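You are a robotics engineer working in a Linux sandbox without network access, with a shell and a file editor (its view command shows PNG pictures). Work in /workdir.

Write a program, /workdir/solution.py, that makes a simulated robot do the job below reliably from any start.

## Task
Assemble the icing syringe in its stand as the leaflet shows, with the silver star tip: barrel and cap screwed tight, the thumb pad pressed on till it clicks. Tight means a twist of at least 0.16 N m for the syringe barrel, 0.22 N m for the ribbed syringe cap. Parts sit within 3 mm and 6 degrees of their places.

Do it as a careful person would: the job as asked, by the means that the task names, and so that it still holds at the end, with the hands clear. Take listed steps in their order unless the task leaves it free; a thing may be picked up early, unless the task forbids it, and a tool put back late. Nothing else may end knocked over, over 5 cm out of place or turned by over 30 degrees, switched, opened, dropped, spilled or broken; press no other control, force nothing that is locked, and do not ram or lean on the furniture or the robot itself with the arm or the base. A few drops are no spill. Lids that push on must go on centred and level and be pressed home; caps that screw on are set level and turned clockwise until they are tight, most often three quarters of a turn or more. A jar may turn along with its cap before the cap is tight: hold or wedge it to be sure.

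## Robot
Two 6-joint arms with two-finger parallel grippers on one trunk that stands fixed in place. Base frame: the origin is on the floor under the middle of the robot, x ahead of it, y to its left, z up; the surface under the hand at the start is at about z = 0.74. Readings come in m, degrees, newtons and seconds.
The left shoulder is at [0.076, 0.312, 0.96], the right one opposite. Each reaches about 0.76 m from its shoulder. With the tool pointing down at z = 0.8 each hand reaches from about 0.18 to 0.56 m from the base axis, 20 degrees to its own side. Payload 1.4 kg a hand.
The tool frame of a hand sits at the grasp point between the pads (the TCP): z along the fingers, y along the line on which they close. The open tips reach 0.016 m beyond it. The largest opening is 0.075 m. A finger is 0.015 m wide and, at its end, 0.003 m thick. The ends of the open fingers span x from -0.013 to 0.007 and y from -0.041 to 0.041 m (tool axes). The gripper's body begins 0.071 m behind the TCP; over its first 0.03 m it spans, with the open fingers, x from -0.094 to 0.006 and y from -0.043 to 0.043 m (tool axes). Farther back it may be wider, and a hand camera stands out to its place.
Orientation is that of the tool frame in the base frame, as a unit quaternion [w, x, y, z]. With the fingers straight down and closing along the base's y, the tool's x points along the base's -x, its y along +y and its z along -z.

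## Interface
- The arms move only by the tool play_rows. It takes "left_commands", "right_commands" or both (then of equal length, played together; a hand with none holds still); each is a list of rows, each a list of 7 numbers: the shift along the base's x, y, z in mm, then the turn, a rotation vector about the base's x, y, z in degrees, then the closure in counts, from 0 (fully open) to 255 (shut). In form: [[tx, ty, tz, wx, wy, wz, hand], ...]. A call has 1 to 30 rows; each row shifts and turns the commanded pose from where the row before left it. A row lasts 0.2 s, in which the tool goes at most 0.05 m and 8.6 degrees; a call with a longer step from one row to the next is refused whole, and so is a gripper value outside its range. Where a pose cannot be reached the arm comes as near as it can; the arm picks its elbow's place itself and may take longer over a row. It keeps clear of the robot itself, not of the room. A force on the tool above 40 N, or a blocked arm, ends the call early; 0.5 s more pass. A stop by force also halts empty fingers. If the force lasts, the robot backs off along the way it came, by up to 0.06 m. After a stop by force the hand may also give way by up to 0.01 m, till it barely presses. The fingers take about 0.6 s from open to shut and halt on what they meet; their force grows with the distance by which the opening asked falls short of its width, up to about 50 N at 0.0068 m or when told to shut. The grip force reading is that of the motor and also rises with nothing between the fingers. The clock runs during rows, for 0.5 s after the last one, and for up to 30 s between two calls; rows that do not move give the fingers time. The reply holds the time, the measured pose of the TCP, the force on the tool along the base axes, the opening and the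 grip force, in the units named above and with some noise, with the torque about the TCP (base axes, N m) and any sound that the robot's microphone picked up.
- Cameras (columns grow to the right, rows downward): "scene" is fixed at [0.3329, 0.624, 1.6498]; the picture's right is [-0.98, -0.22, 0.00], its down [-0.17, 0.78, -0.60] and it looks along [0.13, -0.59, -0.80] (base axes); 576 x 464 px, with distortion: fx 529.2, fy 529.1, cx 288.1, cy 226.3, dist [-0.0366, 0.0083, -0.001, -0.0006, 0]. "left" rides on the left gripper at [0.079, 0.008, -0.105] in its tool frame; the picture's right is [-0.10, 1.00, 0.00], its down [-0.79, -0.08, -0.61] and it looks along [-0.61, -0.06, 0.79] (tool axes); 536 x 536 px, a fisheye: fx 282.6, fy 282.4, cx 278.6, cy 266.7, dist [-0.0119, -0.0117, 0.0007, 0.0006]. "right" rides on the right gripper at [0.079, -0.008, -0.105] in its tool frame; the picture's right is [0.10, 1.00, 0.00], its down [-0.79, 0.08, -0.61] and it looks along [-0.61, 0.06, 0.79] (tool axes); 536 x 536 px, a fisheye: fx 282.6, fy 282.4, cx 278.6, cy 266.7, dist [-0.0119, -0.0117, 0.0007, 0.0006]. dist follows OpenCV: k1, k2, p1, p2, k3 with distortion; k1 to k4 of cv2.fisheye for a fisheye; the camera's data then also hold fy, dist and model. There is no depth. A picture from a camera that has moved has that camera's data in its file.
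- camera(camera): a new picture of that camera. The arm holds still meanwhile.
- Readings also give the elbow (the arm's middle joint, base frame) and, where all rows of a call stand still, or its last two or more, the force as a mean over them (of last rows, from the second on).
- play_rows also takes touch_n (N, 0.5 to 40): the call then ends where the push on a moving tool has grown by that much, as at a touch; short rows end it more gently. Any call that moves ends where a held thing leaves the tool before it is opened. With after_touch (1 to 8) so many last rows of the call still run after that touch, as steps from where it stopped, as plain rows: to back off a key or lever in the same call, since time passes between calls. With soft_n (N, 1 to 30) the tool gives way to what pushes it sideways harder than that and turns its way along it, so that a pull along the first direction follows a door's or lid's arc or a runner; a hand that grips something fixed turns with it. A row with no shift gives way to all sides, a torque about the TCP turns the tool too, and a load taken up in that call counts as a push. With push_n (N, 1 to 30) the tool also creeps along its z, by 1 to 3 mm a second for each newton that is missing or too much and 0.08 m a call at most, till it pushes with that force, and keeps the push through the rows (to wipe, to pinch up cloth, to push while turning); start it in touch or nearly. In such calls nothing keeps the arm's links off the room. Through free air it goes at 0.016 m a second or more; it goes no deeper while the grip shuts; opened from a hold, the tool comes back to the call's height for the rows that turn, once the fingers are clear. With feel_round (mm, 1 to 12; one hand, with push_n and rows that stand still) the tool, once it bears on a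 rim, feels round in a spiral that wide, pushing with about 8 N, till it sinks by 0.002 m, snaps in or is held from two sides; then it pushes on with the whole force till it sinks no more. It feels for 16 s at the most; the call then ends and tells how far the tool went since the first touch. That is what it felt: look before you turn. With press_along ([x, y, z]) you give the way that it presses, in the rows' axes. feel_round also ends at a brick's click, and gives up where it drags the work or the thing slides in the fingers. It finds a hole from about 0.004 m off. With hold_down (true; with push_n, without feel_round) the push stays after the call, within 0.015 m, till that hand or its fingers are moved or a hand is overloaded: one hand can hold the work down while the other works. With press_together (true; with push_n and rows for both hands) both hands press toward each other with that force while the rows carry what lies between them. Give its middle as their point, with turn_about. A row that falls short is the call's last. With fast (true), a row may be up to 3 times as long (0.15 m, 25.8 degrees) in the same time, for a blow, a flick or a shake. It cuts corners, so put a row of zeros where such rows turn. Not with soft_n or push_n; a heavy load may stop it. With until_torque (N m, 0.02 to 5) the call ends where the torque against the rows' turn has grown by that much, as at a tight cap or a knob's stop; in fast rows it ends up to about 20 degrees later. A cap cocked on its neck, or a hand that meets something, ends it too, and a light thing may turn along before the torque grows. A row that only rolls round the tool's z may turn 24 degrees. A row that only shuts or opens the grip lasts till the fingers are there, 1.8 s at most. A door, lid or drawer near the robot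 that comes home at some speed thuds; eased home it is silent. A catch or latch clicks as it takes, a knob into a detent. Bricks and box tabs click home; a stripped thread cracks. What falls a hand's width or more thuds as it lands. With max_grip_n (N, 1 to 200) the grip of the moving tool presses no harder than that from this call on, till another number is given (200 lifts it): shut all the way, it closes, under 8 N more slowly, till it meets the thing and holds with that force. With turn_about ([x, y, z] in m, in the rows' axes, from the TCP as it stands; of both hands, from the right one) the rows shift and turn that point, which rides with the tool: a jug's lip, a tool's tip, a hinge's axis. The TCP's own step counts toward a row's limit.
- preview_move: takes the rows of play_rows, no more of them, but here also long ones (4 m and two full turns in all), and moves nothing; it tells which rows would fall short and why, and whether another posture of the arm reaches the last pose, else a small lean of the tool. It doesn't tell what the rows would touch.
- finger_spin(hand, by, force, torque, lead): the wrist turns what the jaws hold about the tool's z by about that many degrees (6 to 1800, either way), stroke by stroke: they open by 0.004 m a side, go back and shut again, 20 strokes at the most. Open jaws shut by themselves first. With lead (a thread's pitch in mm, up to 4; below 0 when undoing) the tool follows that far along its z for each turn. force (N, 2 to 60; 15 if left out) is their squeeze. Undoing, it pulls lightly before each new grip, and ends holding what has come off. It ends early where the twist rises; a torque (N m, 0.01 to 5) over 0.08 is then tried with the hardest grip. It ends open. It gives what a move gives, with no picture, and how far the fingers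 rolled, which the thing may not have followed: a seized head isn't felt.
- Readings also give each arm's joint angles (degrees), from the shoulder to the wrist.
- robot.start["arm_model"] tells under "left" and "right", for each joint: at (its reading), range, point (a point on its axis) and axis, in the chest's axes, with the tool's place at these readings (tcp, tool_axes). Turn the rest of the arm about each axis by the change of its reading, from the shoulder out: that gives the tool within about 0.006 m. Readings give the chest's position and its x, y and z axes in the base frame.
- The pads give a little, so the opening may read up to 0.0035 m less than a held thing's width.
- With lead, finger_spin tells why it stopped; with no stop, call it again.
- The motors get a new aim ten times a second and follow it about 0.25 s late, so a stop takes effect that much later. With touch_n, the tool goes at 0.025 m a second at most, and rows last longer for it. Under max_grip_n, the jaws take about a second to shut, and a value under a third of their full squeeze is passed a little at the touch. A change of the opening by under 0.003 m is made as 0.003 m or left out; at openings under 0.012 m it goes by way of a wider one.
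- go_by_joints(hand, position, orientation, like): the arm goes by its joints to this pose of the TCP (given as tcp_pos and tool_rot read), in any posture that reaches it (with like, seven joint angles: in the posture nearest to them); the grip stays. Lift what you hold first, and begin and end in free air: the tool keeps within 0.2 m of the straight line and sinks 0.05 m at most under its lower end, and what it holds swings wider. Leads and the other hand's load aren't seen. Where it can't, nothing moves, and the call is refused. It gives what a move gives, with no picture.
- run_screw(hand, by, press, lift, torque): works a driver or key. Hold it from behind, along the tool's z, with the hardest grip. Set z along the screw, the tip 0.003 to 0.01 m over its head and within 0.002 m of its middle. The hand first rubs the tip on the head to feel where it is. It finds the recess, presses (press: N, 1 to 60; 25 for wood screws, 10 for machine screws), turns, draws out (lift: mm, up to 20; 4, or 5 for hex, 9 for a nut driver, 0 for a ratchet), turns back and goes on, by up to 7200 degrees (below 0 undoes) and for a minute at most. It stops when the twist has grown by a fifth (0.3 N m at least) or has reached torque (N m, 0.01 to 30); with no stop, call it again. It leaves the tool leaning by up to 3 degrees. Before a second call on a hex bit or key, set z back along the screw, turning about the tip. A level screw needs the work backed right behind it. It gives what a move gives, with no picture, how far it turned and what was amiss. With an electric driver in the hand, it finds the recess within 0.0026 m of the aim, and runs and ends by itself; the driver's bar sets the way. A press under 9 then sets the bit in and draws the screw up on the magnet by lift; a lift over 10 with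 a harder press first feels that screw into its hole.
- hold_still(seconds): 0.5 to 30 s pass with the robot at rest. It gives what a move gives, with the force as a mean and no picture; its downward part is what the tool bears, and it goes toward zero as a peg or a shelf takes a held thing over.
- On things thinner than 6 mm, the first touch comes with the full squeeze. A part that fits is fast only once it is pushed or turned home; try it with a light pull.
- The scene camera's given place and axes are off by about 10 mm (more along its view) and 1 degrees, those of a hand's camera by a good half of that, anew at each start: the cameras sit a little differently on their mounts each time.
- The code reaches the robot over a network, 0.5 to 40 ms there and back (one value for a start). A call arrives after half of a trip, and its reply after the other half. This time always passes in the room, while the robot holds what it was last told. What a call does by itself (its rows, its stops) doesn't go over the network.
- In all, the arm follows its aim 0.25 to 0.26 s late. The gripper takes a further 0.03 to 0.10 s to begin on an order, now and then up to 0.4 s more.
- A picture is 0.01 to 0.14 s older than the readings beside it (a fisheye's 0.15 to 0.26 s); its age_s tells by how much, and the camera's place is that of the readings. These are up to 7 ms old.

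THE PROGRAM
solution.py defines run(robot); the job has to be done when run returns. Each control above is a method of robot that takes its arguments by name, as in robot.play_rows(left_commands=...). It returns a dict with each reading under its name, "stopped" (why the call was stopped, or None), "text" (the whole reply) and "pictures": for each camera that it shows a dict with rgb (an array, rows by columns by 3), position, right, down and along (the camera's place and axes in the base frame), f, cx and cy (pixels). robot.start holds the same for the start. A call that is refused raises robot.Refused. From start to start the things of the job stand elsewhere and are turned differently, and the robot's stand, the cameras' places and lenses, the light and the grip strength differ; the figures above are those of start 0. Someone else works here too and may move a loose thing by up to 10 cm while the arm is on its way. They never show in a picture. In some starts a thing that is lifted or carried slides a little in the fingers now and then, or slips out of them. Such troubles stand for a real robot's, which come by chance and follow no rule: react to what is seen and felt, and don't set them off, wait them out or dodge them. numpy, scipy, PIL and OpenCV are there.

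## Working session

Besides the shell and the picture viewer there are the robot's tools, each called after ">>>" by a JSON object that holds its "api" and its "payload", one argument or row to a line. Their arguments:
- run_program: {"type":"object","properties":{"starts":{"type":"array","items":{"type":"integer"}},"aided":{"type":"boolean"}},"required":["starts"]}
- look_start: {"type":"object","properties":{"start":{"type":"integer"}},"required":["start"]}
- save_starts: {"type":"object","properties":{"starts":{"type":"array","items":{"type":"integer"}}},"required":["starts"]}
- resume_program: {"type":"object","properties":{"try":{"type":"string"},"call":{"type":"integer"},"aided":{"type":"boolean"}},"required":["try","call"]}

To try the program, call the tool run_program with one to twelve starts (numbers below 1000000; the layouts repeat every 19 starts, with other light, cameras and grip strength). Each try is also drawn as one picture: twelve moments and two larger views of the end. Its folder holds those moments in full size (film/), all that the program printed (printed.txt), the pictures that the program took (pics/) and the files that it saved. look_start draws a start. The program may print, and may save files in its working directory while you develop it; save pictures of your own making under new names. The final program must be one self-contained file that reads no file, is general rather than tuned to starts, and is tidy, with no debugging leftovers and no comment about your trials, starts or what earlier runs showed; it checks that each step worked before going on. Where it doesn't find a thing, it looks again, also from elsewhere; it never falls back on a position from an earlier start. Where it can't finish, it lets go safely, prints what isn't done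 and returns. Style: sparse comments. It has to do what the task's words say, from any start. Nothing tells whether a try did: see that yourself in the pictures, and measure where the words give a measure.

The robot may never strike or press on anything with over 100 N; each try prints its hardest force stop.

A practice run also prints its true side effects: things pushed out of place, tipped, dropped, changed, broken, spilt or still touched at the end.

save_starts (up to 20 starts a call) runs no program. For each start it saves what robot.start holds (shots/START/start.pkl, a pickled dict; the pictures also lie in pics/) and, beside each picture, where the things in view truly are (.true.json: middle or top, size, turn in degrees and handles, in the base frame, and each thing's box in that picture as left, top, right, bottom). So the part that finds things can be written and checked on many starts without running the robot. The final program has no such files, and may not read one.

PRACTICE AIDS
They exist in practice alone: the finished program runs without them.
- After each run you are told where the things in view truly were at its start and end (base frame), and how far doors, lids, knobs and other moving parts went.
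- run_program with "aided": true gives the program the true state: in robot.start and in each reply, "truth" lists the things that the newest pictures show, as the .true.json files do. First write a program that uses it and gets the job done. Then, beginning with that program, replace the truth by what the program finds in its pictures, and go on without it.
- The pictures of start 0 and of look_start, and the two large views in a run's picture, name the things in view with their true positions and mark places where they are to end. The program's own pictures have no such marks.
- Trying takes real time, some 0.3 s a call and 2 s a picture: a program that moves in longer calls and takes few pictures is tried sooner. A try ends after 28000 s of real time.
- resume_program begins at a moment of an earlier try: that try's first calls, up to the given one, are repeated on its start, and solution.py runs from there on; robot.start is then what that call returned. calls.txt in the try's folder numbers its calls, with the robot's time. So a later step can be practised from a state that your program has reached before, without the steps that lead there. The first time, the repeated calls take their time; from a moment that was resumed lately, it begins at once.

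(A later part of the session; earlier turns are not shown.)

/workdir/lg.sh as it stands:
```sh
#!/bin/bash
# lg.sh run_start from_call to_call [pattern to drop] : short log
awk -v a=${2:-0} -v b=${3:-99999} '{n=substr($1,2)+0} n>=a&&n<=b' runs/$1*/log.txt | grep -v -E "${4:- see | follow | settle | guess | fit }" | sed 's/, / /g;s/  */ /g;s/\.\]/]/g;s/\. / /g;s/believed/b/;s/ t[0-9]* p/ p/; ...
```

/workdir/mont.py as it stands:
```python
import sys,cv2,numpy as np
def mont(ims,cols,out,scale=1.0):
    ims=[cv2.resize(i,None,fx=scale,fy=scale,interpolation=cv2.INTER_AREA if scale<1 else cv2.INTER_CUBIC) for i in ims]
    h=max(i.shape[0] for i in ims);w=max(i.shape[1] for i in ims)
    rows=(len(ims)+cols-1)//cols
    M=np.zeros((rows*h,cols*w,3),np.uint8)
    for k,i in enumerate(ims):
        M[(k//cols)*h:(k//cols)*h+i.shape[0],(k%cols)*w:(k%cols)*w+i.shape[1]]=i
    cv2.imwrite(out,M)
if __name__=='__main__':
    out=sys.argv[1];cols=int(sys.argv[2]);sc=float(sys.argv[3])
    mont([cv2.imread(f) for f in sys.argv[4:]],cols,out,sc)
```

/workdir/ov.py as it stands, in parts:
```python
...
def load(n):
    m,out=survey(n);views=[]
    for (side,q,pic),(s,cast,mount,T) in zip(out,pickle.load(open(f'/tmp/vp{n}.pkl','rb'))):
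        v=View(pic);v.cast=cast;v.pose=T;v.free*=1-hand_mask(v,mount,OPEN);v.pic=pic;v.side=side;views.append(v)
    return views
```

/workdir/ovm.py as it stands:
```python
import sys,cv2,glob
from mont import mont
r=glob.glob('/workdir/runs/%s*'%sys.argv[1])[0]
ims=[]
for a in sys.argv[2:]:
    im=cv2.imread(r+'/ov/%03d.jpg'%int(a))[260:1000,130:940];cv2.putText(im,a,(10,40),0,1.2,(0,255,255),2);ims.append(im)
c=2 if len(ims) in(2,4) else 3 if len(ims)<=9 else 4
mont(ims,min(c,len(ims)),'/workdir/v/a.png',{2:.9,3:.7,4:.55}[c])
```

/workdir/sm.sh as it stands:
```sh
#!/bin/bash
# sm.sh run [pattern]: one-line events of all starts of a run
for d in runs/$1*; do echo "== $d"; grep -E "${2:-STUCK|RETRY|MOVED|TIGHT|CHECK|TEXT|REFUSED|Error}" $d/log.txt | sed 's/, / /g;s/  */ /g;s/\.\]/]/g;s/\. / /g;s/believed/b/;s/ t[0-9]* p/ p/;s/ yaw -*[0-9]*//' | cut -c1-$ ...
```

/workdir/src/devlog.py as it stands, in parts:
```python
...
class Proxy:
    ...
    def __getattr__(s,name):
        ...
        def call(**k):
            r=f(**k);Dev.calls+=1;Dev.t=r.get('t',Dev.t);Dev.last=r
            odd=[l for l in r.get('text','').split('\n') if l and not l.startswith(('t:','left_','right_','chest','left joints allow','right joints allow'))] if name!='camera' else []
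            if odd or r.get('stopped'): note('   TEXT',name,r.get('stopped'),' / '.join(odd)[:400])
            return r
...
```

```bash
cd /workdir; cp -r src src_v2; ./sm.sh 039 "STUCK|RETRY|MOVED|TIGHT|CHECK|TEXT|REFUSED" 125 | sed 's/np.float64//'
```

```text
== runs/039_start1
c68 p26 CHECK nose ((0.73) 245) [-0.2 0.3 -0.3 | 0.4 0.0 0.3] nose true [ 0 0 71] tilt 0 b [-0.3 0.2 70.2]
c116 p34 CHECK tip ((0.9) 108) [-0.1 0.3 -0.5 | 0.9 0.1 0.0] tip true [ 0 0 68] tilt 0 b [-0.1 -0.1 67.8]
c252 p60 TIGHT barrel 3.041 0.55 0.08
c256 p61 CHECK barrel ((0.69) 345) [-0.1 -0.2 0.5 | -0.1 0.2 -0.0] barrel true [ 0 0 132] tilt 0 b [-0.3 -0.2 132.5
c268 p64 TEXT play_rows stopped in row 1 (left hand): the held thing left the tool; the commanded pose is now the measured on
c292 p69 CHECK roll ((0.8) 156) [0.6 0.2 -0.0 | -0.4 -0.2 -0.0] roll true [ 1 1 126] tilt 0 b [0.5 0.3 125.9]
c327 p77 CHECK plunger ((0.51) 212) [-0.1 -0.0 0.2 | -0.3 0.1 0.0] plunger true [ 1 0 199] tilt 0 b [-0.1 0.3 199.2
c361 p85 CHECK grip ((0.8) 183) [-0.0 0.1 0.5 | 0.2 -1.4 0.3] grip true [ 1 0 173] tilt 0 b [-0.4 0.1 173.3]
c456 p97 TIGHT cap 3.056 0.65 0.09
c460 p98 CHECK cap ((0.86) 100) [0.9 -0.4 -2.7 | -0.9 2.1 0.0] cap true [ 0 0 186] tilt 0 b [0.9 -0.0 183.3]
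c500 p107 REFUSED
c508 p109 CHECK pad ((0.84) 118) [-0.1 -0.2 -0.4 | 0.4 -0.4 0.0] pad true [ 0 0 244] tilt 1 b [-0.4 -0.3 244.0]
c516 p110 TEXT play_rows None heard: snap
c525 t878 p110        follow r 30 miss [-0.03, 0.12, -0.34, 
== runs/039_start8
c63 p21 STUCK the fingers did not get hold of the nose
c97 p32 TEXT play_rows stopped in row 4 (left hand): the force on the tool passed its limit at 40 N (the readings are from af
c98 p32 TEXT go_by_joints None stops so far: 1 the hardest at 40 N
c98 p32 STUCK the left arm cannot go straight on
c99 p32 TEXT go_by_joints None stops so far: 1 the hardest at 40 N
c100 p32 TEXT go_by_joints None stops so far: 1 the hardest at 40 N
c101 p32 TEXT play_rows None stops so far: 1 the hardest at 40 N
c102 p32 TEXT play_rows None stops so far: 1 the hardest at 40 N
c103 p32 TEXT go_by_joints None stops so far: 1 the hardest at 40 N
c104 p32 TEXT go_by_joints None stops so far: 1 the hardest at 40 N
c105 p32 TEXT play_rows None stops so far: 1 the hardest at 40 N
c106 p32 TEXT play_rows None stops so far: 1 the hardest at 40 N
c107 p32 TEXT play_rows None stops so far: 1 the hardest at 40 N
c108 p32 TEXT play_rows None stops so far: 1 the hardest at 40 N
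c109 p32 TEXT play_rows None stops so far: 1 the hardest at 40 N
c110 p32 TEXT play_rows None stops so far: 1 the hardest at 40 N
c112 p33 TEXT play_rows None stops so far: 1 the hardest at 40 N
c114 p34 TEXT play_rows None stops so far: 1 the hardest at 40 N
c116 p35 TEXT play_rows None stops so far: 1 the hardest at 40 N
c118 p36 TEXT play_rows None stops so far: 1 the hardest at 40 N
c120 p37 TEXT play_rows None stops so far: 1 the hardest at 40 N
c122 p38 TEXT play_rows None stops so far: 1 the hardest at 40 N
c124 p39 TEXT play_rows None stops so far: 1 the hardest at 40 N
c126 p40 TEXT play_rows None stops so far: 1 the hardest at 40 N
c128 p41 TEXT play_rows None stops so far: 1 the hardest at 40 N
c130 p42 TEXT play_rows None stops so far: 1 the hardest at 40 N
c131 p42 TEXT play_rows None stops so far: 1 the hardest at 40 N
c133 p43 TEXT play_rows None stops so far: 1 the hardest at 40 N
c135 p44 TEXT play_rows None stops so far: 1 the hardest at 40 N
c137 p45 TEXT go_by_joints None stops so far: 1 the hardest at 40 N
c138 p45 TEXT go_by_joints None stops so far: 1 the hardest at 40 N
c139 p45 TEXT play_rows None stops so far: 1 the hardest at 40 N
c140 p45 TEXT play_rows None stops so far: 1 the hardest at 40 N
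c142 p46 TEXT play_rows None stops so far: 1 the hardest at 40 N
c144 p47 TEXT go_by_joints None stops so far: 1 the hardest at 40 N
c145 p47 TEXT go_by_joints None stops so far: 1 the hardest at 40 N
c146 p47 TEXT go_by_joints None stops so far: 1 the hardest at 40 N
c147 p47 TEXT go_by_joints None stops so far: 1 the hardest at 40 N
c149 p48 TEXT play_rows None stops so far: 1 the hardest at 40 N
c150 p48 TEXT go_by_joints None stops so far: 1 the hardest at 40 N
c151 p48 TEXT go_by_joints None stops so far: 1 the hardest at 40 N
c152 p48 TEXT go_by_joints None stops so far: 1 the hardest at 40 N
c153 p48 TEXT go_by_joints None stops so far: 1 the hardest at 40 N
c154 p48 TEXT go_by_joints None stops so far: 1 the hardest at 40 N
c155 p48 TEXT go_by_joints None stops so far: 1 the hardest at 40 N
c156 p48 TEXT go_by_joints None stops so far: 1 the hardest at 40 N
c157 p48 TEXT go_by_joints None stops so far: 1 the hardest at 40 N
c158 p48 TEXT go_by_joints None stops so far: 1 the hardest at 40 N
c159 p48 TEXT go_by_joints None stops so far: 1 the hardest at 40 N
c160 p48 TEXT go_by_joints None stops so far: 1 the hardest at 40 N
c161 p48 TEXT go_by_joints None stops so far: 1 the hardest at 40 N
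c162 p48 TEXT go_by_joints None stops so far: 1 the hardest at 40 N
c163 p48 TEXT play_rows None stops so far: 1 the hardest at 40 N
c164 p48 TEXT go_by_joints None stops so far: 1 the hardest at 40 N
c166 p49 TEXT go_by_joints None stops so far: 1 the hardest at 40 N
c167 p49 TEXT play_rows None stops so far: 1 the hardest at 40 N
c168 p49 TEXT play_rows None stops so far: 1 the hardest at 40 N
c169 p50 CHECK nose ((0.66) 231) [-0.4 -0.4 -0.1 | -0.4 0.7 -0.3] nose true [ 0 -1 71] tilt 0 b [0.0 -0.4 70.3]
c170 p50 TEXT play_rows None stops so far: 1 the hardest at 40 N
c171 p50 TEXT play_rows None stops so far: 1 the hardest at 40 N
c173 p51 TEXT play_rows None stops so far: 1 the hardest at 40 N
c175 p52 TEXT play_rows None stops so far: 1 the hardest at 40 N
c177 p53 TEXT go_by_joints None stops so far: 1 the hardest at 40 N
c178 p53 TEXT go_by_joints None stops so far: 1 the hardest at 40 N
c179 p53 TEXT play_rows None stops so far: 1 the hardest at 40 N
c180 p53 TEXT play_rows None stops so far: 1 the hardest at 40 N
c182 p54 TEXT play_rows None stops so far: 1 the hardest at 40 N
c184 p55 TEXT play_rows None stops so far: 1 the hardest at 40 N
c186 p56 TEXT play_rows None stops so far: 1 the hardest at 40 N
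c187 p56 TEXT go_by_joints None stops so far: 1 the hardest at 40 N
c188 p56 TEXT go_by_joints None stops so far: 1 the hardest at 40 N
c189 p56 TEXT go_by_joints None stops so far: 1 the hardest at 40 N
c190 p56 TEXT play_rows None stops so far: 1 the hardest at 40 N
c191 p56 TEXT play_rows None stops so far: 1 the hardest at 40 N
c192 p56 TEXT play_rows None stops so far: 1 the hardest at 40 N
c193 p56 TEXT play_rows None stops so far: 1 the hardest at 40 N
c194 p56 TEXT play_rows None stops so far: 1 the hardest at 40 N
c195 p56 TEXT play_rows None stops so far: 1 the hardest at 40 N
c196 p56 TEXT go_by_joints None stops so far: 1 the hardest at 40 N
c198 p57 TEXT go_by_joints None stops so far: 1 the hardest at 40 N
c199 p57 TEXT play_rows None stops so far: 1 the hardest at 40 N
c200 p57 TEXT play_rows None stops so far: 1 the hardest at 40 N
c201 p58 CHECK tip ((0.85) 102) [0.0 -0.0 -0.0 | 0.8 0.0 -0.0] tip true [-1 -1 68] tilt 0 b [0.2 -0.5 68.2]
c202 p58 TEXT play_rows None stops so far: 1 the hardest at 40 N
c203 p58 TEXT play_rows None stops so far: 1 the hardest at 40 N
c205 p59 TEXT play_rows None stops so far: 1 the hardest at 40 N
c207 p60 TEXT play_rows None stops so far: 1 the hardest at 40 N
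c209 p61 TEXT play_rows None stops so far: 1 the hardest at 40 N
c210 p61 TEXT play_rows None stops so far: 1 the hardest at 40 N
c212 p62 TEXT play_rows None stops so far: 1 the hardest at 40 N
c214 p63 TEXT play_rows None stops so far: 1 the hardest at 40 N
c216 p64 TEXT play_rows None stops so far: 1 the hardest at 40 N
c217 p64 TEXT go_by_joints None stops so far: 1 the hardest at 40 N
c218 p64 TEXT play_rows None stops so far: 1 the hardest at 40 N
c219 p64 TEXT play_rows None stops so far: 1 the hardest at 40 N
c221 p65 TEXT play_rows None stops so far: 1 the hardest at 40 N
c222 p65 TEXT play_rows None stops so far: 1 the hardest at 40 N
c224 p66 TEXT play_rows None stops so far: 1 the hardest at 40 N
c226 p67 TEXT play_rows None stops so far: 1 the hardest at 40 N
c228 p68 TEXT play_rows None stops so far: 1 the hardest at 40 N
c229 p68 TEXT play_rows None stops so far: 1 the hardest at 40 N
c231 p69 TEXT play_rows None stops so far: 1 the hardest at 40 N
c232 p69 TEXT play_rows None stops so far: 1 the hardest at 40 N
c234 p70 TEXT play_rows None stops so far: 1 the hardest at 40 N
c236 p71 TEXT play_rows None stops so far: 1 the hardest at 40 N
c237 p71 TEXT go_by_joints None stops so far: 1 the hardest at 40 N
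c238 p71 TEXT play_rows None stops so far: 1 the hardest at 40 N
c239 p71 TEXT play_rows None stops so far: 1 the hardest at 40 N
c241 p72 TEXT play_rows None stops so far: 1 the hardest at 40 N
c242 p72 TEXT play_rows None stops so far: 1 the hardest at 40 N
c243 p72 TEXT play_rows None stops so far: 1 the hardest at 40 N
c244 p72 TEXT play_rows None stops so far: 1 the hardest at 40 N
c246 p73 TEXT play_rows None stops so far: 1 the hardest at 40 N
c248 p74 TEXT play_rows None stops so far: 1 the hardest at 40 N
c250 p75 TEXT play_rows None stops so far: 1 the hardest at 40 N
c251 p75 TEXT play_rows None stops so far: 1 the hardest at 40 N
c253 p76 TEXT play_rows None stops so far: 1 the hardest at 40 N
c255 p77 TEXT play_rows None stops so far: 1 the hardest at 40 N
c256 p77 TEXT go_by_joints None stops so far: 1 the hardest at 40 N
c257 p77 TEXT go_by_joints None stops so far: 1 the hardest at 40 N
c259 p78 TEXT play_rows None stops so far: 1 the hardest at 40 N
c260 p78 TEXT go_by_joints None stops so far: 1 the hardest at 40 N
c261 p78 TEXT go_by_joints None stops so far: 1 the hardest at 40 N
c262 p78 TEXT go_by_joints None stops so far: 1 the hardest at 40 N
c263 p78 TEXT go_by_joints None stops so far: 1 the hardest at 40 N
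c264 p78 TEXT go_by_joints None stops so far: 1 the hardest at 40 N
c265 p78 TEXT go_by_joints None stops so far: 1 the hardest at 40 N
c266 p78 TEXT go_by_joints None stops so far: 1 the hardest at 40 N
c267 p78 TEXT go_by_joints None stops so far: 1 the hardest at 40 N
c268 p78 TEXT go_by_joints None stops so far: 1 the hardest at 40 N
c269 p78 TEXT go_by_joints None stops so far: 1 the hardest at 40 N
c270 p78 TEXT go_by_joints None stops so far: 1 the hardest at 40 N
c271 p78 TEXT go_by_joints None stops so far: 1 the hardest at 40 N
c272 p78 TEXT go_by_joints None stops so far: 1 the hardest at 40 N
c273 p78 TEXT play_rows None stops so far: 1 the hardest at 40 N
c274 p78 TEXT play_rows None stops so far: 1 the hardest at 40 N
c274 p78 RETRY barrel [1.5 1.2 10.9 | 0.2 -0.5 -0.4]
c275 p78 TEXT play_rows None stops so far: 1 the hardest at 40 N
c277 p79 TEXT go_by_joints None stops so far: 1 the hardest at 40 N
c278 p79 TEXT go_by_joints None stops so far: 1 the hardest at 40 N
c280 p80 TEXT play_rows None stops so far: 1 the hardest at 40 N
c281 p80 TEXT go_by_joints None stops so far: 1 the hardest at 40 N
c282 p80 TEXT go_by_joints None stops so far: 1 the hardest at 40 N
c283 p80 TEXT go_by_joints None stops so far: 1 the hardest at 40 N
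c284 p80 TEXT go_by_joints None stops so far: 1 the hardest at 40 N
c285 p80 TEXT go_by_joints None stops so far: 1 the hardest at 40 N
c286 p80 TEXT go_by_joints None stops so far: 1 the hardest at 40 N
c287 p80 TEXT go_by_joints None stops so far: 1 the hardest at 40 N
c288 p80 TEXT go_by_joints None stops so far: 1 the hardest at 40 N
c289 p80 TEXT go_by_joints None stops so far: 1 the hardest at 40 N
c290 p80 TEXT go_by_joints None stops so far: 1 the hardest at 40 N
c291 p80 TEXT go_by_joints None stops so far: 1 the hardest at 40 N
c292 p80 TEXT go_by_joints None stops so far: 1 the hardest at 40 N
c293 p80 TEXT go_by_joints None stops so far: 1 the hardest at 40 N
c294 p80 TEXT play_rows None stops so far: 1 the hardest at 40 N
c295 p80 TEXT play_rows None stops so far: 1 the hardest at 40 N
c295 p80 RETRY barrel [3.0 1.4 10.7 | 0.3 -0.6 -0.2]
c296 p80 TEXT play_rows None stops so far: 1 the hardest at 40 N
c298 p81 TEXT play_rows None stops so far: 1 the hardest at 40 N
c300 p82 TEXT play_rows None stops so far: 1 the hardest at 40 N
c301 p82 TEXT go_by_joints None stops so far: 1 the hardest at 40 N
c302 p82 TEXT go_by_joints None stops so far: 1 the hardest at 40 N
c303 p82 TEXT go_by_joints None stops so far: 1 the hardest at 40 N
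c304 p82 TEXT go_by_joints None stops so far: 1 the hardest at 40 N
c305 p82 TEXT go_by_joints None stops so far: 1 the hardest at 40 N
c306 p82 TEXT go_by_joints None stops so far: 1 the hardest at 40 N
c307 p82 TEXT go_by_joints None stops so far: 1 the hardest at 40 N
c308 p82 TEXT go_by_joints None stops so far: 1 the hardest at 40 N
c309 p82 TEXT go_by_joints None stops so far: 1 the hardest at 40 N
c310 p82 TEXT go_by_joints None stops so far: 1 the hardest at 40 N
c311 p82 TEXT go_by_joints None stops so far: 1 the hardest at 40 N
c312 p82 TEXT go_by_joints None stops so far: 1 the hardest at 40 N
c313 p82 TEXT go_by_joints None stops so far: 1 the hardest at 40 N
c314 p82 TEXT play_rows None stops so far: 1 the hardest at 40 N
c315 p82 TEXT play_rows None stops so far: 1 the hardest at 40 N
c315 p82 RETRY barrel [2.6 1.3 11.1 | 0.2 -0.6 -0.1]
c316 p82 TEXT play_rows None stops so far: 1 the hardest at 40 N
c318 p83 TEXT go_by_joints None stops so far: 1 the hardest at 40 N
c319 p83 TEXT go_by_joints None stops so far: 1 the hardest at 40 N
c320 p83 TEXT go_by_joints None stops so far: 1 the hardest at 40 N
c321 p83 TEXT go_by_joints None stops so far: 1 the hardest at 40 N
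c322 p83 TEXT go_by_joints None stops so far: 1 the hardest at 40 N
c323 p83 TEXT go_by_joints None stops so far: 1 the hardest at 40 N
c324 p83 TEXT go_by_joints None stops so far: 1 the hardest at 40 N
c325 p83 TEXT go_by_joints None stops so far: 1 the hardest at 40 N
c326 p83 TEXT go_by_joints None stops so far: 1 the hardest at 40 N
c327 p83 TEXT go_by_joints None stops so far: 1 the hardest at 40 N
c329 p84 TEXT play_rows None stops so far: 1 the hardest at 40 N
c330 p84 TEXT go_by_joints None stops so far: 1 the hardest at 40 N
c331 p84 TEXT go_by_joints None stops so far: 1 the hardest at 40 N
c332 p84 TEXT go_by_joints None stops so far: 1 the hardest at 40 N
c333 p84 TEXT go_by_joints None stops so far: 1 the hardest at 40 N
c334 p84 TEXT go_by_joints None stops so far: 1 the hardest at 40 N
c335 p84 TEXT go_by_joints None stops so far: 1 the hardest at 40 N
c336 p84 TEXT go_by_joints None stops so far: 1 the hardest at 40 N
c337 p84 TEXT go_by_joints None stops so far: 1 the hardest at 40 N
c338 p84 TEXT go_by_joints None stops so far: 1 the hardest at 40 N
c339 p84 TEXT go_by_joints None stops so far: 1 the hardest at 40 N
c340 p84 TEXT go_by_joints None stops so far: 1 the hardest at 40 N
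c341 p84 TEXT go_by_joints None stops so far: 1 the hardest at 40 N
c342 p84 TEXT go_by_joints None stops so far: 1 the hardest at 40 N
c343 p84 TEXT play_rows None stops so far: 1 the hardest at 40 N
c344 p84 TEXT play_rows None stops so far: 1 the hardest at 40 N
c344 p84 RETRY barrel [2.6 2.1 10.8 | 0.4 -0.5 -0.3]
c345 p84 TEXT play_rows None stops so far: 1 the hardest at 40 N
c347 p85 TEXT go_by_joints None stops so far: 1 the hardest at 40 N
< truncated lines 224-250 >
...o far: 1 the hardest at 40 N
c376 p87 TEXT go_by_joints None stops so far: 1 the hardest at 40 N
c377 p87 TEXT go_by_joints None stops so far: 1 the hardest at 40 N
c378 p87 TEXT go_by_joints None stops so far: 1 the hardest at 40 N
c379 p87 TEXT go_by_joints None stops so far: 1 the hardest at 40 N
c381 p88 TEXT play_rows None stops so far: 1 the hardest at 40 N
c382 p88 TEXT go_by_joints None stops so far: 1 the hardest at 40 N
c383 p88 TEXT go_by_joints None stops so far: 1 the hardest at 40 N
c384 p88 TEXT go_by_joints None stops so far: 1 the hardest at 40 N
c385 p88 TEXT go_by_joints None stops so far: 1 the hardest at 40 N
c386 p88 TEXT go_by_joints None stops so far: 1 the hardest at 40 N
c387 p88 TEXT go_by_joints None stops so far: 1 the hardest at 40 N
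c388 p88 TEXT go_by_joints None stops so far: 1 the hardest at 40 N
c389 p88 TEXT go_by_joints None stops so far: 1 the hardest at 40 N
c390 p88 TEXT go_by_joints None stops so far: 1 the hardest at 40 N
c391 p88 TEXT go_by_joints None stops so far: 1 the hardest at 40 N
c392 p88 TEXT go_by_joints None stops so far: 1 the hardest at 40 N
c393 p88 TEXT go_by_joints None stops so far: 1 the hardest at 40 N
c394 p88 TEXT go_by_joints None stops so far: 1 the hardest at 40 N
c395 p88 TEXT play_rows None stops so far: 1 the hardest at 40 N
c396 p88 TEXT go_by_joints None stops so far: 1 the hardest at 40 N
c398 p89 TEXT play_rows None stops so far: 1 the hardest at 40 N
c399 p89 TEXT play_rows None stops so far: 1 the hardest at 40 N
c400 p89 TEXT play_rows None stops so far: 1 the hardest at 40 N
c401 p89 TEXT go_by_joints None stops so far: 1 the hardest at 40 N
c402 p89 TEXT play_rows None stops so far: 1 the hardest at 40 N
c403 p89 TEXT play_rows None heard: thud / stops so far: 1 the hardest at 40 N
c404 p89 TEXT play_rows None stops so far: 1 the hardest at 40 N
c406 p90 TEXT play_rows None stops so far: 1 the hardest at 40 N
c407 p90 TEXT play_rows None stops so far: 1 the hardest at 40 N
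c408 p90 TEXT play_rows None stops so far: 1 the hardest at 40 N
c409 p90 TEXT play_rows None stops so far: 1 the hardest at 40 N
c410 p90 TEXT play_rows None stops so far: 1 the hardest at 40 N
c411 p90 TEXT play_rows None stops so far: 1 the hardest at 40 N
c412 p90 TEXT play_rows None stops so far: 1 the hardest at 40 N
c413 p90 TEXT play_rows None stops so far: 1 the hardest at 40 N
c414 p90 TEXT go_by_joints None stops so far: 1 the hardest at 40 N
c415 p90 TEXT play_rows None stops so far: 1 the hardest at 40 N
c416 p90 TEXT play_rows None stops so far: 1 the hardest at 40 N
c417 p90 TEXT play_rows None stops so far: 1 the hardest at 40 N
c419 p91 TEXT play_rows None stops so far: 1 the hardest at 40 N
c420 p91 TEXT play_rows None stops so far: 1 the hardest at 40 N
c421 p91 TEXT play_rows None stops so far: 1 the hardest at 40 N
c422 p91 TEXT play_rows None stops so far: 1 the hardest at 40 N
c423 p91 TEXT play_rows None stops so far: 1 the hardest at 40 N
c424 p91 TEXT play_rows None stops so far: 1 the hardest at 40 N
c425 p91 TEXT play_rows None stops so far: 1 the hardest at 40 N
c426 p91 TEXT play_rows None stops so far: 1 the hardest at 40 N
c427 p91 TEXT go_by_joints None stops so far: 1 the hardest at 40 N
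c428 p91 TEXT play_rows None stops so far: 1 the hardest at 40 N
c429 p91 TEXT play_rows None stops so far: 1 the hardest at 40 N
c430 p91 TEXT play_rows None stops so far: 1 the hardest at 40 N
c432 p92 TEXT play_rows None stops so far: 1 the hardest at 40 N
c433 p92 TEXT play_rows None stops so far: 1 the hardest at 40 N
c434 p92 TEXT play_rows None stops so far: 1 the hardest at 40 N
c435 p92 TEXT play_rows None stops so far: 1 the hardest at 40 N
c436 p92 TEXT play_rows None stops so far: 1 the hardest at 40 N
c437 p92 TEXT play_rows None stops so far: 1 the hardest at 40 N
c438 p92 TEXT play_rows None stops so far: 1 the hardest at 40 N
c439 p92 TEXT play_rows None stops so far: 1 the hardest at 40 N
c440 p92 TEXT go_by_joints None stops so far: 1 the hardest at 40 N
c441 p92 TEXT play_rows None stops so far: 1 the hardest at 40 N
c442 p92 TEXT play_rows None stops so far: 1 the hardest at 40 N
c443 p92 TEXT play_rows None stops so far: 1 the hardest at 40 N
c445 p93 TEXT play_rows None stops so far: 1 the hardest at 40 N
c446 p93 TEXT play_rows None stops so far: 1 the hardest at 40 N
c447 p93 TEXT play_rows None stops so far: 1 the hardest at 40 N
c448 p93 TEXT play_rows None stops so far: 1 the hardest at 40 N
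c449 p93 TEXT play_rows None stops so far: 1 the hardest at 40 N
c450 p93 TEXT play_rows None stops so far: 1 the hardest at 40 N
c451 p93 TEXT play_rows None stops so far: 1 the hardest at 40 N
c452 p93 TEXT play_rows None stops so far: 1 the hardest at 40 N
c453 p93 TEXT go_by_joints None stops so far: 1 the hardest at 40 N
c454 p93 TEXT play_rows None stops so far: 1 the hardest at 40 N
c455 p93 TEXT play_rows None stops so far: 1 the hardest at 40 N
c456 p93 TEXT play_rows None stops so far: 1 the hardest at 40 N
c458 p94 TEXT play_rows None stops so far: 1 the hardest at 40 N
c459 p94 TEXT play_rows None stops so far: 1 the hardest at 40 N
c460 p94 TEXT play_rows None stops so far: 1 the hardest at 40 N
c461 p94 TEXT play_rows None stops so far: 1 the hardest at 40 N
c462 p94 TEXT play_rows None stops so far: 1 the hardest at 40 N
c463 p94 TEXT play_rows None stops so far: 1 the hardest at 40 N
c464 p94 TEXT play_rows None stops so far: 1 the hardest at 40 N
c465 p94 TEXT play_rows None stops so far: 1 the hardest at 40 N
c466 p94 TEXT go_by_joints None stops so far: 1 the hardest at 40 N
c467 p94 TEXT play_rows None stops so far: 1 the hardest at 40 N
c468 p94 TEXT play_rows None stops so far: 1 the hardest at 40 N
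c469 p94 TEXT play_rows None stops so far: 1 the hardest at 40 N
c471 p95 TEXT play_rows None stops so far: 1 the hardest at 40 N
c472 p95 TEXT play_rows None stops so far: 1 the hardest at 40 N
c473 p95 TEXT play_rows None stops so far: 1 the hardest at 40 N
c474 p95 TEXT play_rows None stops so far: 1 the hardest at 40 N
c475 p95 TEXT play_rows None stops so far: 1 the hardest at 40 N
c476 p95 TEXT play_rows None stops so far: 1 the hardest at 40 N
c477 p95 TEXT play_rows None stops so far: 1 the hardest at 40 N
c478 p95 TEXT play_rows None stops so far: 1 the hardest at 40 N
c479 p95 TEXT go_by_joints None stops so far: 1 the hardest at 40 N
c480 p95 TEXT play_rows None stops so far: 1 the hardest at 40 N
c481 p95 TEXT play_rows None stops so far: 1 the hardest at 40 N
c482 p95 TEXT play_rows None stops so far: 1 the hardest at 40 N
c484 p96 TEXT play_rows None stops so far: 1 the hardest at 40 N
c485 p96 TEXT play_rows None stops so far: 1 the hardest at 40 N
c486 p96 TEXT play_rows None stops so far: 1 the hardest at 40 N
c487 p96 TEXT play_rows None stops so far: 1 the hardest at 40 N
c488 p96 TEXT play_rows None stops so far: 1 the hardest at 40 N
c489 p96 TEXT play_rows None stops so far: 1 the hardest at 40 N
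c490 p96 TEXT play_rows None stops so far: 1 the hardest at 40 N
c491 p96 TEXT play_rows None stops so far: 1 the hardest at 40 N
c492 p96 TEXT go_by_joints None stops so far: 1 the hardest at 40 N
c493 p96 TEXT play_rows None stops so far: 1 the hardest at 40 N
c494 p96 TEXT play_rows None stops so far: 1 the hardest at 40 N
c495 p96 TEXT play_rows None stops so far: 1 the hardest at 40 N
c497 p97 TEXT play_rows None stops so far: 1 the hardest at 40 N
c498 p97 TEXT play_rows None stops so far: 1 the hardest at 40 N
c499 p97 TEXT play_rows None stops so far: 1 the hardest at 40 N
c500 p97 TEXT play_rows None stops so far: 1 the hardest at 40 N
c501 p97 TEXT play_rows None stops so far: 1 the hardest at 40 N
c502 p97 TEXT play_rows None stops so far: 1 the hardest at 40 N
c503 p97 TEXT play_rows None stops so far: 1 the hardest at 40 N
c504 p97 TEXT play_rows None stops so far: 1 the hardest at 40 N
c505 p97 TEXT go_by_joints None stops so far: 1 the hardest at 40 N
c506 p97 TEXT play_rows None stops so far: 1 the hardest at 40 N
c507 p97 TEXT play_rows None stops so far: 1 the hardest at 40 N
c508 p97 TEXT play_rows None stops so far: 1 the hardest at 40 N
c510 p98 TEXT play_rows None stops so far: 1 the hardest at 40 N
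c510 p98 STUCK the barrel does not get tight
c511 p98 TEXT go_by_joints None stops so far: 1 the hardest at 40 N
c512 p98 TEXT go_by_joints None stops so far: 1 the hardest at 40 N
c513 p98 TEXT play_rows None stops so far: 1 the hardest at 40 N
c514 p98 TEXT play_rows None stops so far: 1 the hardest at 40 N
c515 p98 TEXT go_by_joints None stops so far: 1 the hardest at 40 N
c516 p98 TEXT go_by_joints None stops so far: 1 the hardest at 40 N
c517 p98 TEXT play_rows None stops so far: 1 the hardest at 40 N
c518 p98 TEXT play_rows None stops so far: 1 the hardest at 40 N
c519 p98 TEXT play_rows None stops so far: 1 the hardest at 40 N
c520 p98 TEXT play_rows None stops so far: 1 the hardest at 40 N
c521 p98 TEXT play_rows None stops so far: 1 the hardest at 40 N
c522 p98 TEXT play_rows None stops so far: 1 the hardest at 40 N
c524 p99 TEXT play_rows None stops so far: 1 the hardest at 40 N
c526 p100 TEXT play_rows None stops so far: 1 the hardest at 40 N
c528 p101 TEXT play_rows None stops so far: 1 the hardest at 40 N
c530 p102 TEXT play_rows None stops so far: 1 the hardest at 40 N
c532 p103 TEXT play_rows None stops so far: 1 the hardest at 40 N
c534 p104 TEXT play_rows None stops so far: 1 the hardest at 40 N
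c536 p105 TEXT play_rows None stops so far: 1 the hardest at 40 N
c538 p106 TEXT play_rows None stops so far: 1 the hardest at 40 N
c540 p107 TEXT play_rows None stops so far: 1 the hardest at 40 N
c542 p108 TEXT play_rows None stops so far: 1 the hardest at 40 N
c543 p108 TEXT play_rows None stops so far: 1 the hardest at 40 N
c544 p108 TEXT play_rows None stops so far: 1 the hardest at 40 N
c545 p109 STUCK the barrel is not where it was
c546 p109 TEXT go_by_joints None stops so far: 1 the hardest at 40 N
c547 p109 TEXT go_by_joints None stops so far: 1 the hardest at 40 N
c548 p109 TEXT play_rows None stops so far: 1 the hardest at 40 N
c549 p109 TEXT play_rows None stops so far: 1 the hardest at 40 N
c550 p109 TEXT go_by_joints None stops so far: 1 the hardest at 40 N
c551 p109 TEXT go_by_joints None stops so far: 1 the hardest at 40 N
c552 p109 TEXT play_rows None stops so far: 1 the hardest at 40 N
c553 p109 TEXT play_rows None stops so far: 1 the hardest at 40 N
c554 p109 TEXT play_rows None stops so far: 1 the hardest at 40 N
c555 p109 TEXT play_rows None stops so far: 1 the hardest at 40 N
c556 p109 TEXT play_rows None stops so far: 1 the hardest at 40 N
c557 p109 TEXT play_rows None stops so far: 1 the hardest at 40 N
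c559 p110 TEXT play_rows None stops so far: 1 the hardest at 40 N
c561 p111 TEXT play_rows None stops so far: 1 the hardest at 40 N
c563 p112 TEXT play_rows None stops so far: 1 the hardest at 40 N
c565 p113 TEXT play_rows None stops so far: 1 the hardest at 40 N
c567 p114 TEXT play_rows None stops so far: 1 the hardest at 40 N
c569 p115 TEXT play_rows None stops so far: 1 the hardest at 40 N
c571 p116 TEXT play_rows None stops so far: 1 the hardest at 40 N
c573 p117 TEXT play_rows None stops so far: 1 the hardest at 40 N
c575 p118 TEXT play_rows None stops so far: 1 the hardest at 40 N
c576 p118 TEXT play_rows None stops so far: 1 the hardest at 40 N
c577 p118 TEXT play_rows None stops so far: 1 the hardest at 40 N
c578 p119 STUCK the barrel is not where it was
c579 p119 TEXT go_by_joints None stops so far: 1 the hardest at 40 N
c580 p119 TEXT go_by_joints None stops so far: 1 the hardest at 40 N
c581 p119 TEXT play_rows None stops so far: 1 the hardest at 40 N
c582 p119 TEXT play_rows None stops so far: 1 the hardest at 40 N
c583 p119 TEXT go_by_joints None stops so far: 1 the hardest at 40 N
c584 p119 TEXT go_by_joints None stops so far: 1 the hardest at 40 N
c585 p119 TEXT play_rows None stops so far: 1 the hardest at 40 N
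c586 p119 TEXT play_rows None stops so far: 1 the hardest at 40 N
c587 p119 TEXT play_rows None stops so far: 1 the hardest at 40 N
c588 p119 TEXT play_rows None stops so far: 1 the hardest at 40 N
c589 p119 TEXT play_rows None stops so far: 1 the hardest at 40 N
c591 p120 TEXT play_rows None stops so far: 1 the hardest at 40 N
c593 p121 TEXT play_rows None stops so far: 1 the hardest at 40 N
c595 p122 TEXT play_rows None stops so far: 1 the hardest at 40 N
c597 p123 TEXT play_rows None stops so far: 1 the hardest at 40 N
c599 p124 TEXT play_rows None stops so far: 1 the hardest at 40 N
c601 p125 TEXT play_rows None stops so far: 1 the hardest at 40 N
c603 p126 TEXT play_rows None stops so far: 1 the hardest at 40 N
c605 p127 TEXT play_rows None stops so far: 1 the hardest at 40 N
c607 p128 TEXT play_rows None stops so far: 1 the hardest at 40 N
c609 p129 TEXT play_rows None stops so far: 1 the hardest at 40 N
c610 p129 TEXT play_rows None stops so far: 1 the hardest at 40 N
c611 p129 TEXT play_rows None stops so far: 1 the hardest at 40 N
c612 p130 STUCK the barrel is not where it was
c612 t1045 p130  STUCK the barrel is not where it was
== runs/039_start9
c67 p26 CHECK nose ((0.78) 216) [0.0 0.3 -0.5 | 0.5 -0.0 -0.1] nose true [ 0 0 71] tilt 0 b [-0.0 0.2 70.0]
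c97 p34 CHECK tip ((0.89) 103) [-0.1 0.2 -0.3 | 0.5 0.2 -0.0] tip true [ 0 0 68] tilt 0 b [0.0 -0.0 68.0]
c131 p46 STUCK the barrel is not where it was
c159 p56 STUCK the barrel is not where it was
c243 p75 RETRY barrel [3.0 0.7 15.7 | 0.1 -0.6 -0.6]
c279 p78 RETRY barrel [1.2 1.2 5.4 | 0.0 -0.2 -0.4]
c289 p81 RETRY barrel [1.2 -2.1 4.7 | -0.4 -0.2 -0.1]
c311 p84 RETRY barrel [-0.1 -0.2 5.4 | -0.8 0.4 0.1]
c333 p87 RETRY barrel [-0.3 -0.5 5.6 | -0.2 0.1 0.1]
c365 p90 RETRY barrel [-0.3 -0.4 5.6 | -0.4 0.1 0.1]
c387 p93 RETRY barrel [-0.3 -0.2 5.4 | -0.7 0.2 0.2]
c401 p96 RETRY barrel [-0.3 -0.5 5.7 | -0.5 -0.1 -0.1]
c434 p99 RETRY barrel [-0.5 -0.7 5.8 | -0.4 -0.2 -0.2]
c436 p100 STUCK the barrel does not go in
c476 p114 MOVED [-0.5 -0.3 -26.1 | 125.4 -126.1 0.9]
c482 p115 MOVED [4.1 11.6 -2.9 | 126.8 -127.6 -1.7]
c583 p126 TIGHT barrel 3.119 0.56 0.09
c587 p127 CHECK barrel ((0.65) 339) [-0.1 0.2 0.1 | 0.1 0.3 0.0] barrel true [ 0 0 132] tilt 0 b [-0.1 0.4 132.1]
c596 p130 TEXT play_rows stopped in row 1 (left hand): the held thing left the tool; the commanded pose is now the measured o
c597 p130 STUCK the fingers did not get hold of the roll
c633 p142 TEXT play_rows stopped in row 1 (left hand): the held thing left the tool; the commanded pose is now the measured o
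c634 p142 STUCK the fingers did not get hold of the roll
c672 p155 TEXT play_rows stopped in row 1 (left hand): the held thing left the tool; the commanded pose is now the measured o
c673 p155 STUCK the fingers did not get hold of the roll
c712 p168 TEXT play_rows stopped in row 1 (left hand): the held thing left the tool; the commanded pose is now the measured o
c713 p168 STUCK the left arm cannot go straight on
c713 t1164 p168  STUCK the left arm cannot go straight on
```

```bash
cd /workdir && sed -i "s/'left joints allow','right joints allow'/'left joints allow','right joints allow','stops so far'/" src/devlog.py && sed -i 's/| cut -c1-${3:-140};/| grep -v "None stops so far" | sed "s,np.float64,," | cut -c1-${3:-120} | head -${N:-14};/' sm.sh && sed -i 's/| cut -c1-${W:-150}/| grep -v "None stops so far" | cut -c1-${W:-150} | head -${N:-60}/' lg.sh
./lg.sh 039_start8 41 98 " see | follow | settle | fit |   riv|found|  (sta|nos|tip|bar|rol|plu|gri|cap|pad)[a-z]* [0-9]"
```

```text
c41 p18 watch stand 0.8099 650.1
c41 p18 left [-3.3 5.7 -0.6 | 0.0 -0.0 -0.9]
c41 p18 pick nose left 1.506 beta 0 [0 0 0.0383]
c45 p19 guess nose 0.6867 0.3478 253.4 [-0.2 -0.7 -5.6 | 3.3 -0.8 1.2]
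c45 p19 guess nose 0.6867 0.6429 267.9 [-0.9 -0.7 -0.4 | -0.6 2.1 -16.0]
c45 p19 guess nose 0.6867 0.4203 259.3 [-0.7 -0.9 -0.9 | -0.2 1.6 8.4]
c45 p19 watch nose 0.6867 265.3
c47 p20 watch nose 0.5785 269.5
c49 p21 watch nose 0.6797 262.9
c61 p21 settled [3.7 0.6 10.2 | -0.8 -4.5 -0.7]
c62 p21 gap 0 0.0334 8.7
c63 p21 STUCK the fingers did not get hold of the nose
c91 p30 pick nose left 1.594 beta 0 [0 0 0.0383]
c94 p31 guess nose 0.7297 0.3323 280.4 [1.0 0.1 -4.2 | 3.1 -5.1 0.7]
c94 p31 guess nose 0.7297 0.4638 279.8 [0.8 0.0 -1.1 | 1.0 2.8 -10.0]
c94 p31 guess nose 0.7297 0.4821 280.7 [1.6 -0.6 -1.3 | 0.3 1.0 11.0]
c94 p31 watch nose 0.7297 286.9
c96 p32 watch nose 0.7078 266.3
c97 p32 TEXT play_rows stopped in row 4 (left hand): the force on the tool passed its limit at 40 N (the readings are from after the stop); the comman
c98 p32 STUCK the left arm cannot go straight on
```

```bash
cd /workdir && ./lg.sh 039_start8 46 54 " guess "; python ovm.py 039_start8 20 21 31 32
```

```text
c46 p19 follow l 4 miss [-0.01 0.68 1.2 -0.73 0.07 -0.1] way [-1 1 1 -1 1 0] F [-1.9 1.4 -1.6]
c47 p19 fit 0 0.3601
c47 p19 fit 1.5 0.5784
c47 p20 see l tab0.29/25 boa0.67/80 blo0.75/164 lea0.73/113 nos0.58/269 bar0.81/183
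c47 p20 watch nose 0.5785 269.5
c48 p20 follow l 1 miss [-0.02 0.18 -1.53 -0.06 0.22 0.21] way [0 1 -1 -1 -1 1] F [4.0 -1.6 0.6]
c49 p20 fit 0 0.3636
c49 p20 fit 1.5 0.5799
c49 p21 see l tab0.26/23 boa0.65/89 blo0.77/163 lea0.59/126 nos0.68/262 bar0.81/158
c49 p21 watch nose 0.6797 262.9
c49 p21 settle [-7.4 2.0 -10.1 | 0.4 2.0 -0.0]
c51 p21 settle [-7.8 2.3 -15.3 | -0.1 2.9 0.2]
c53 p21 settle [-5.3 -0.2 -11.3 | -0.1 2.8 0.0]
```

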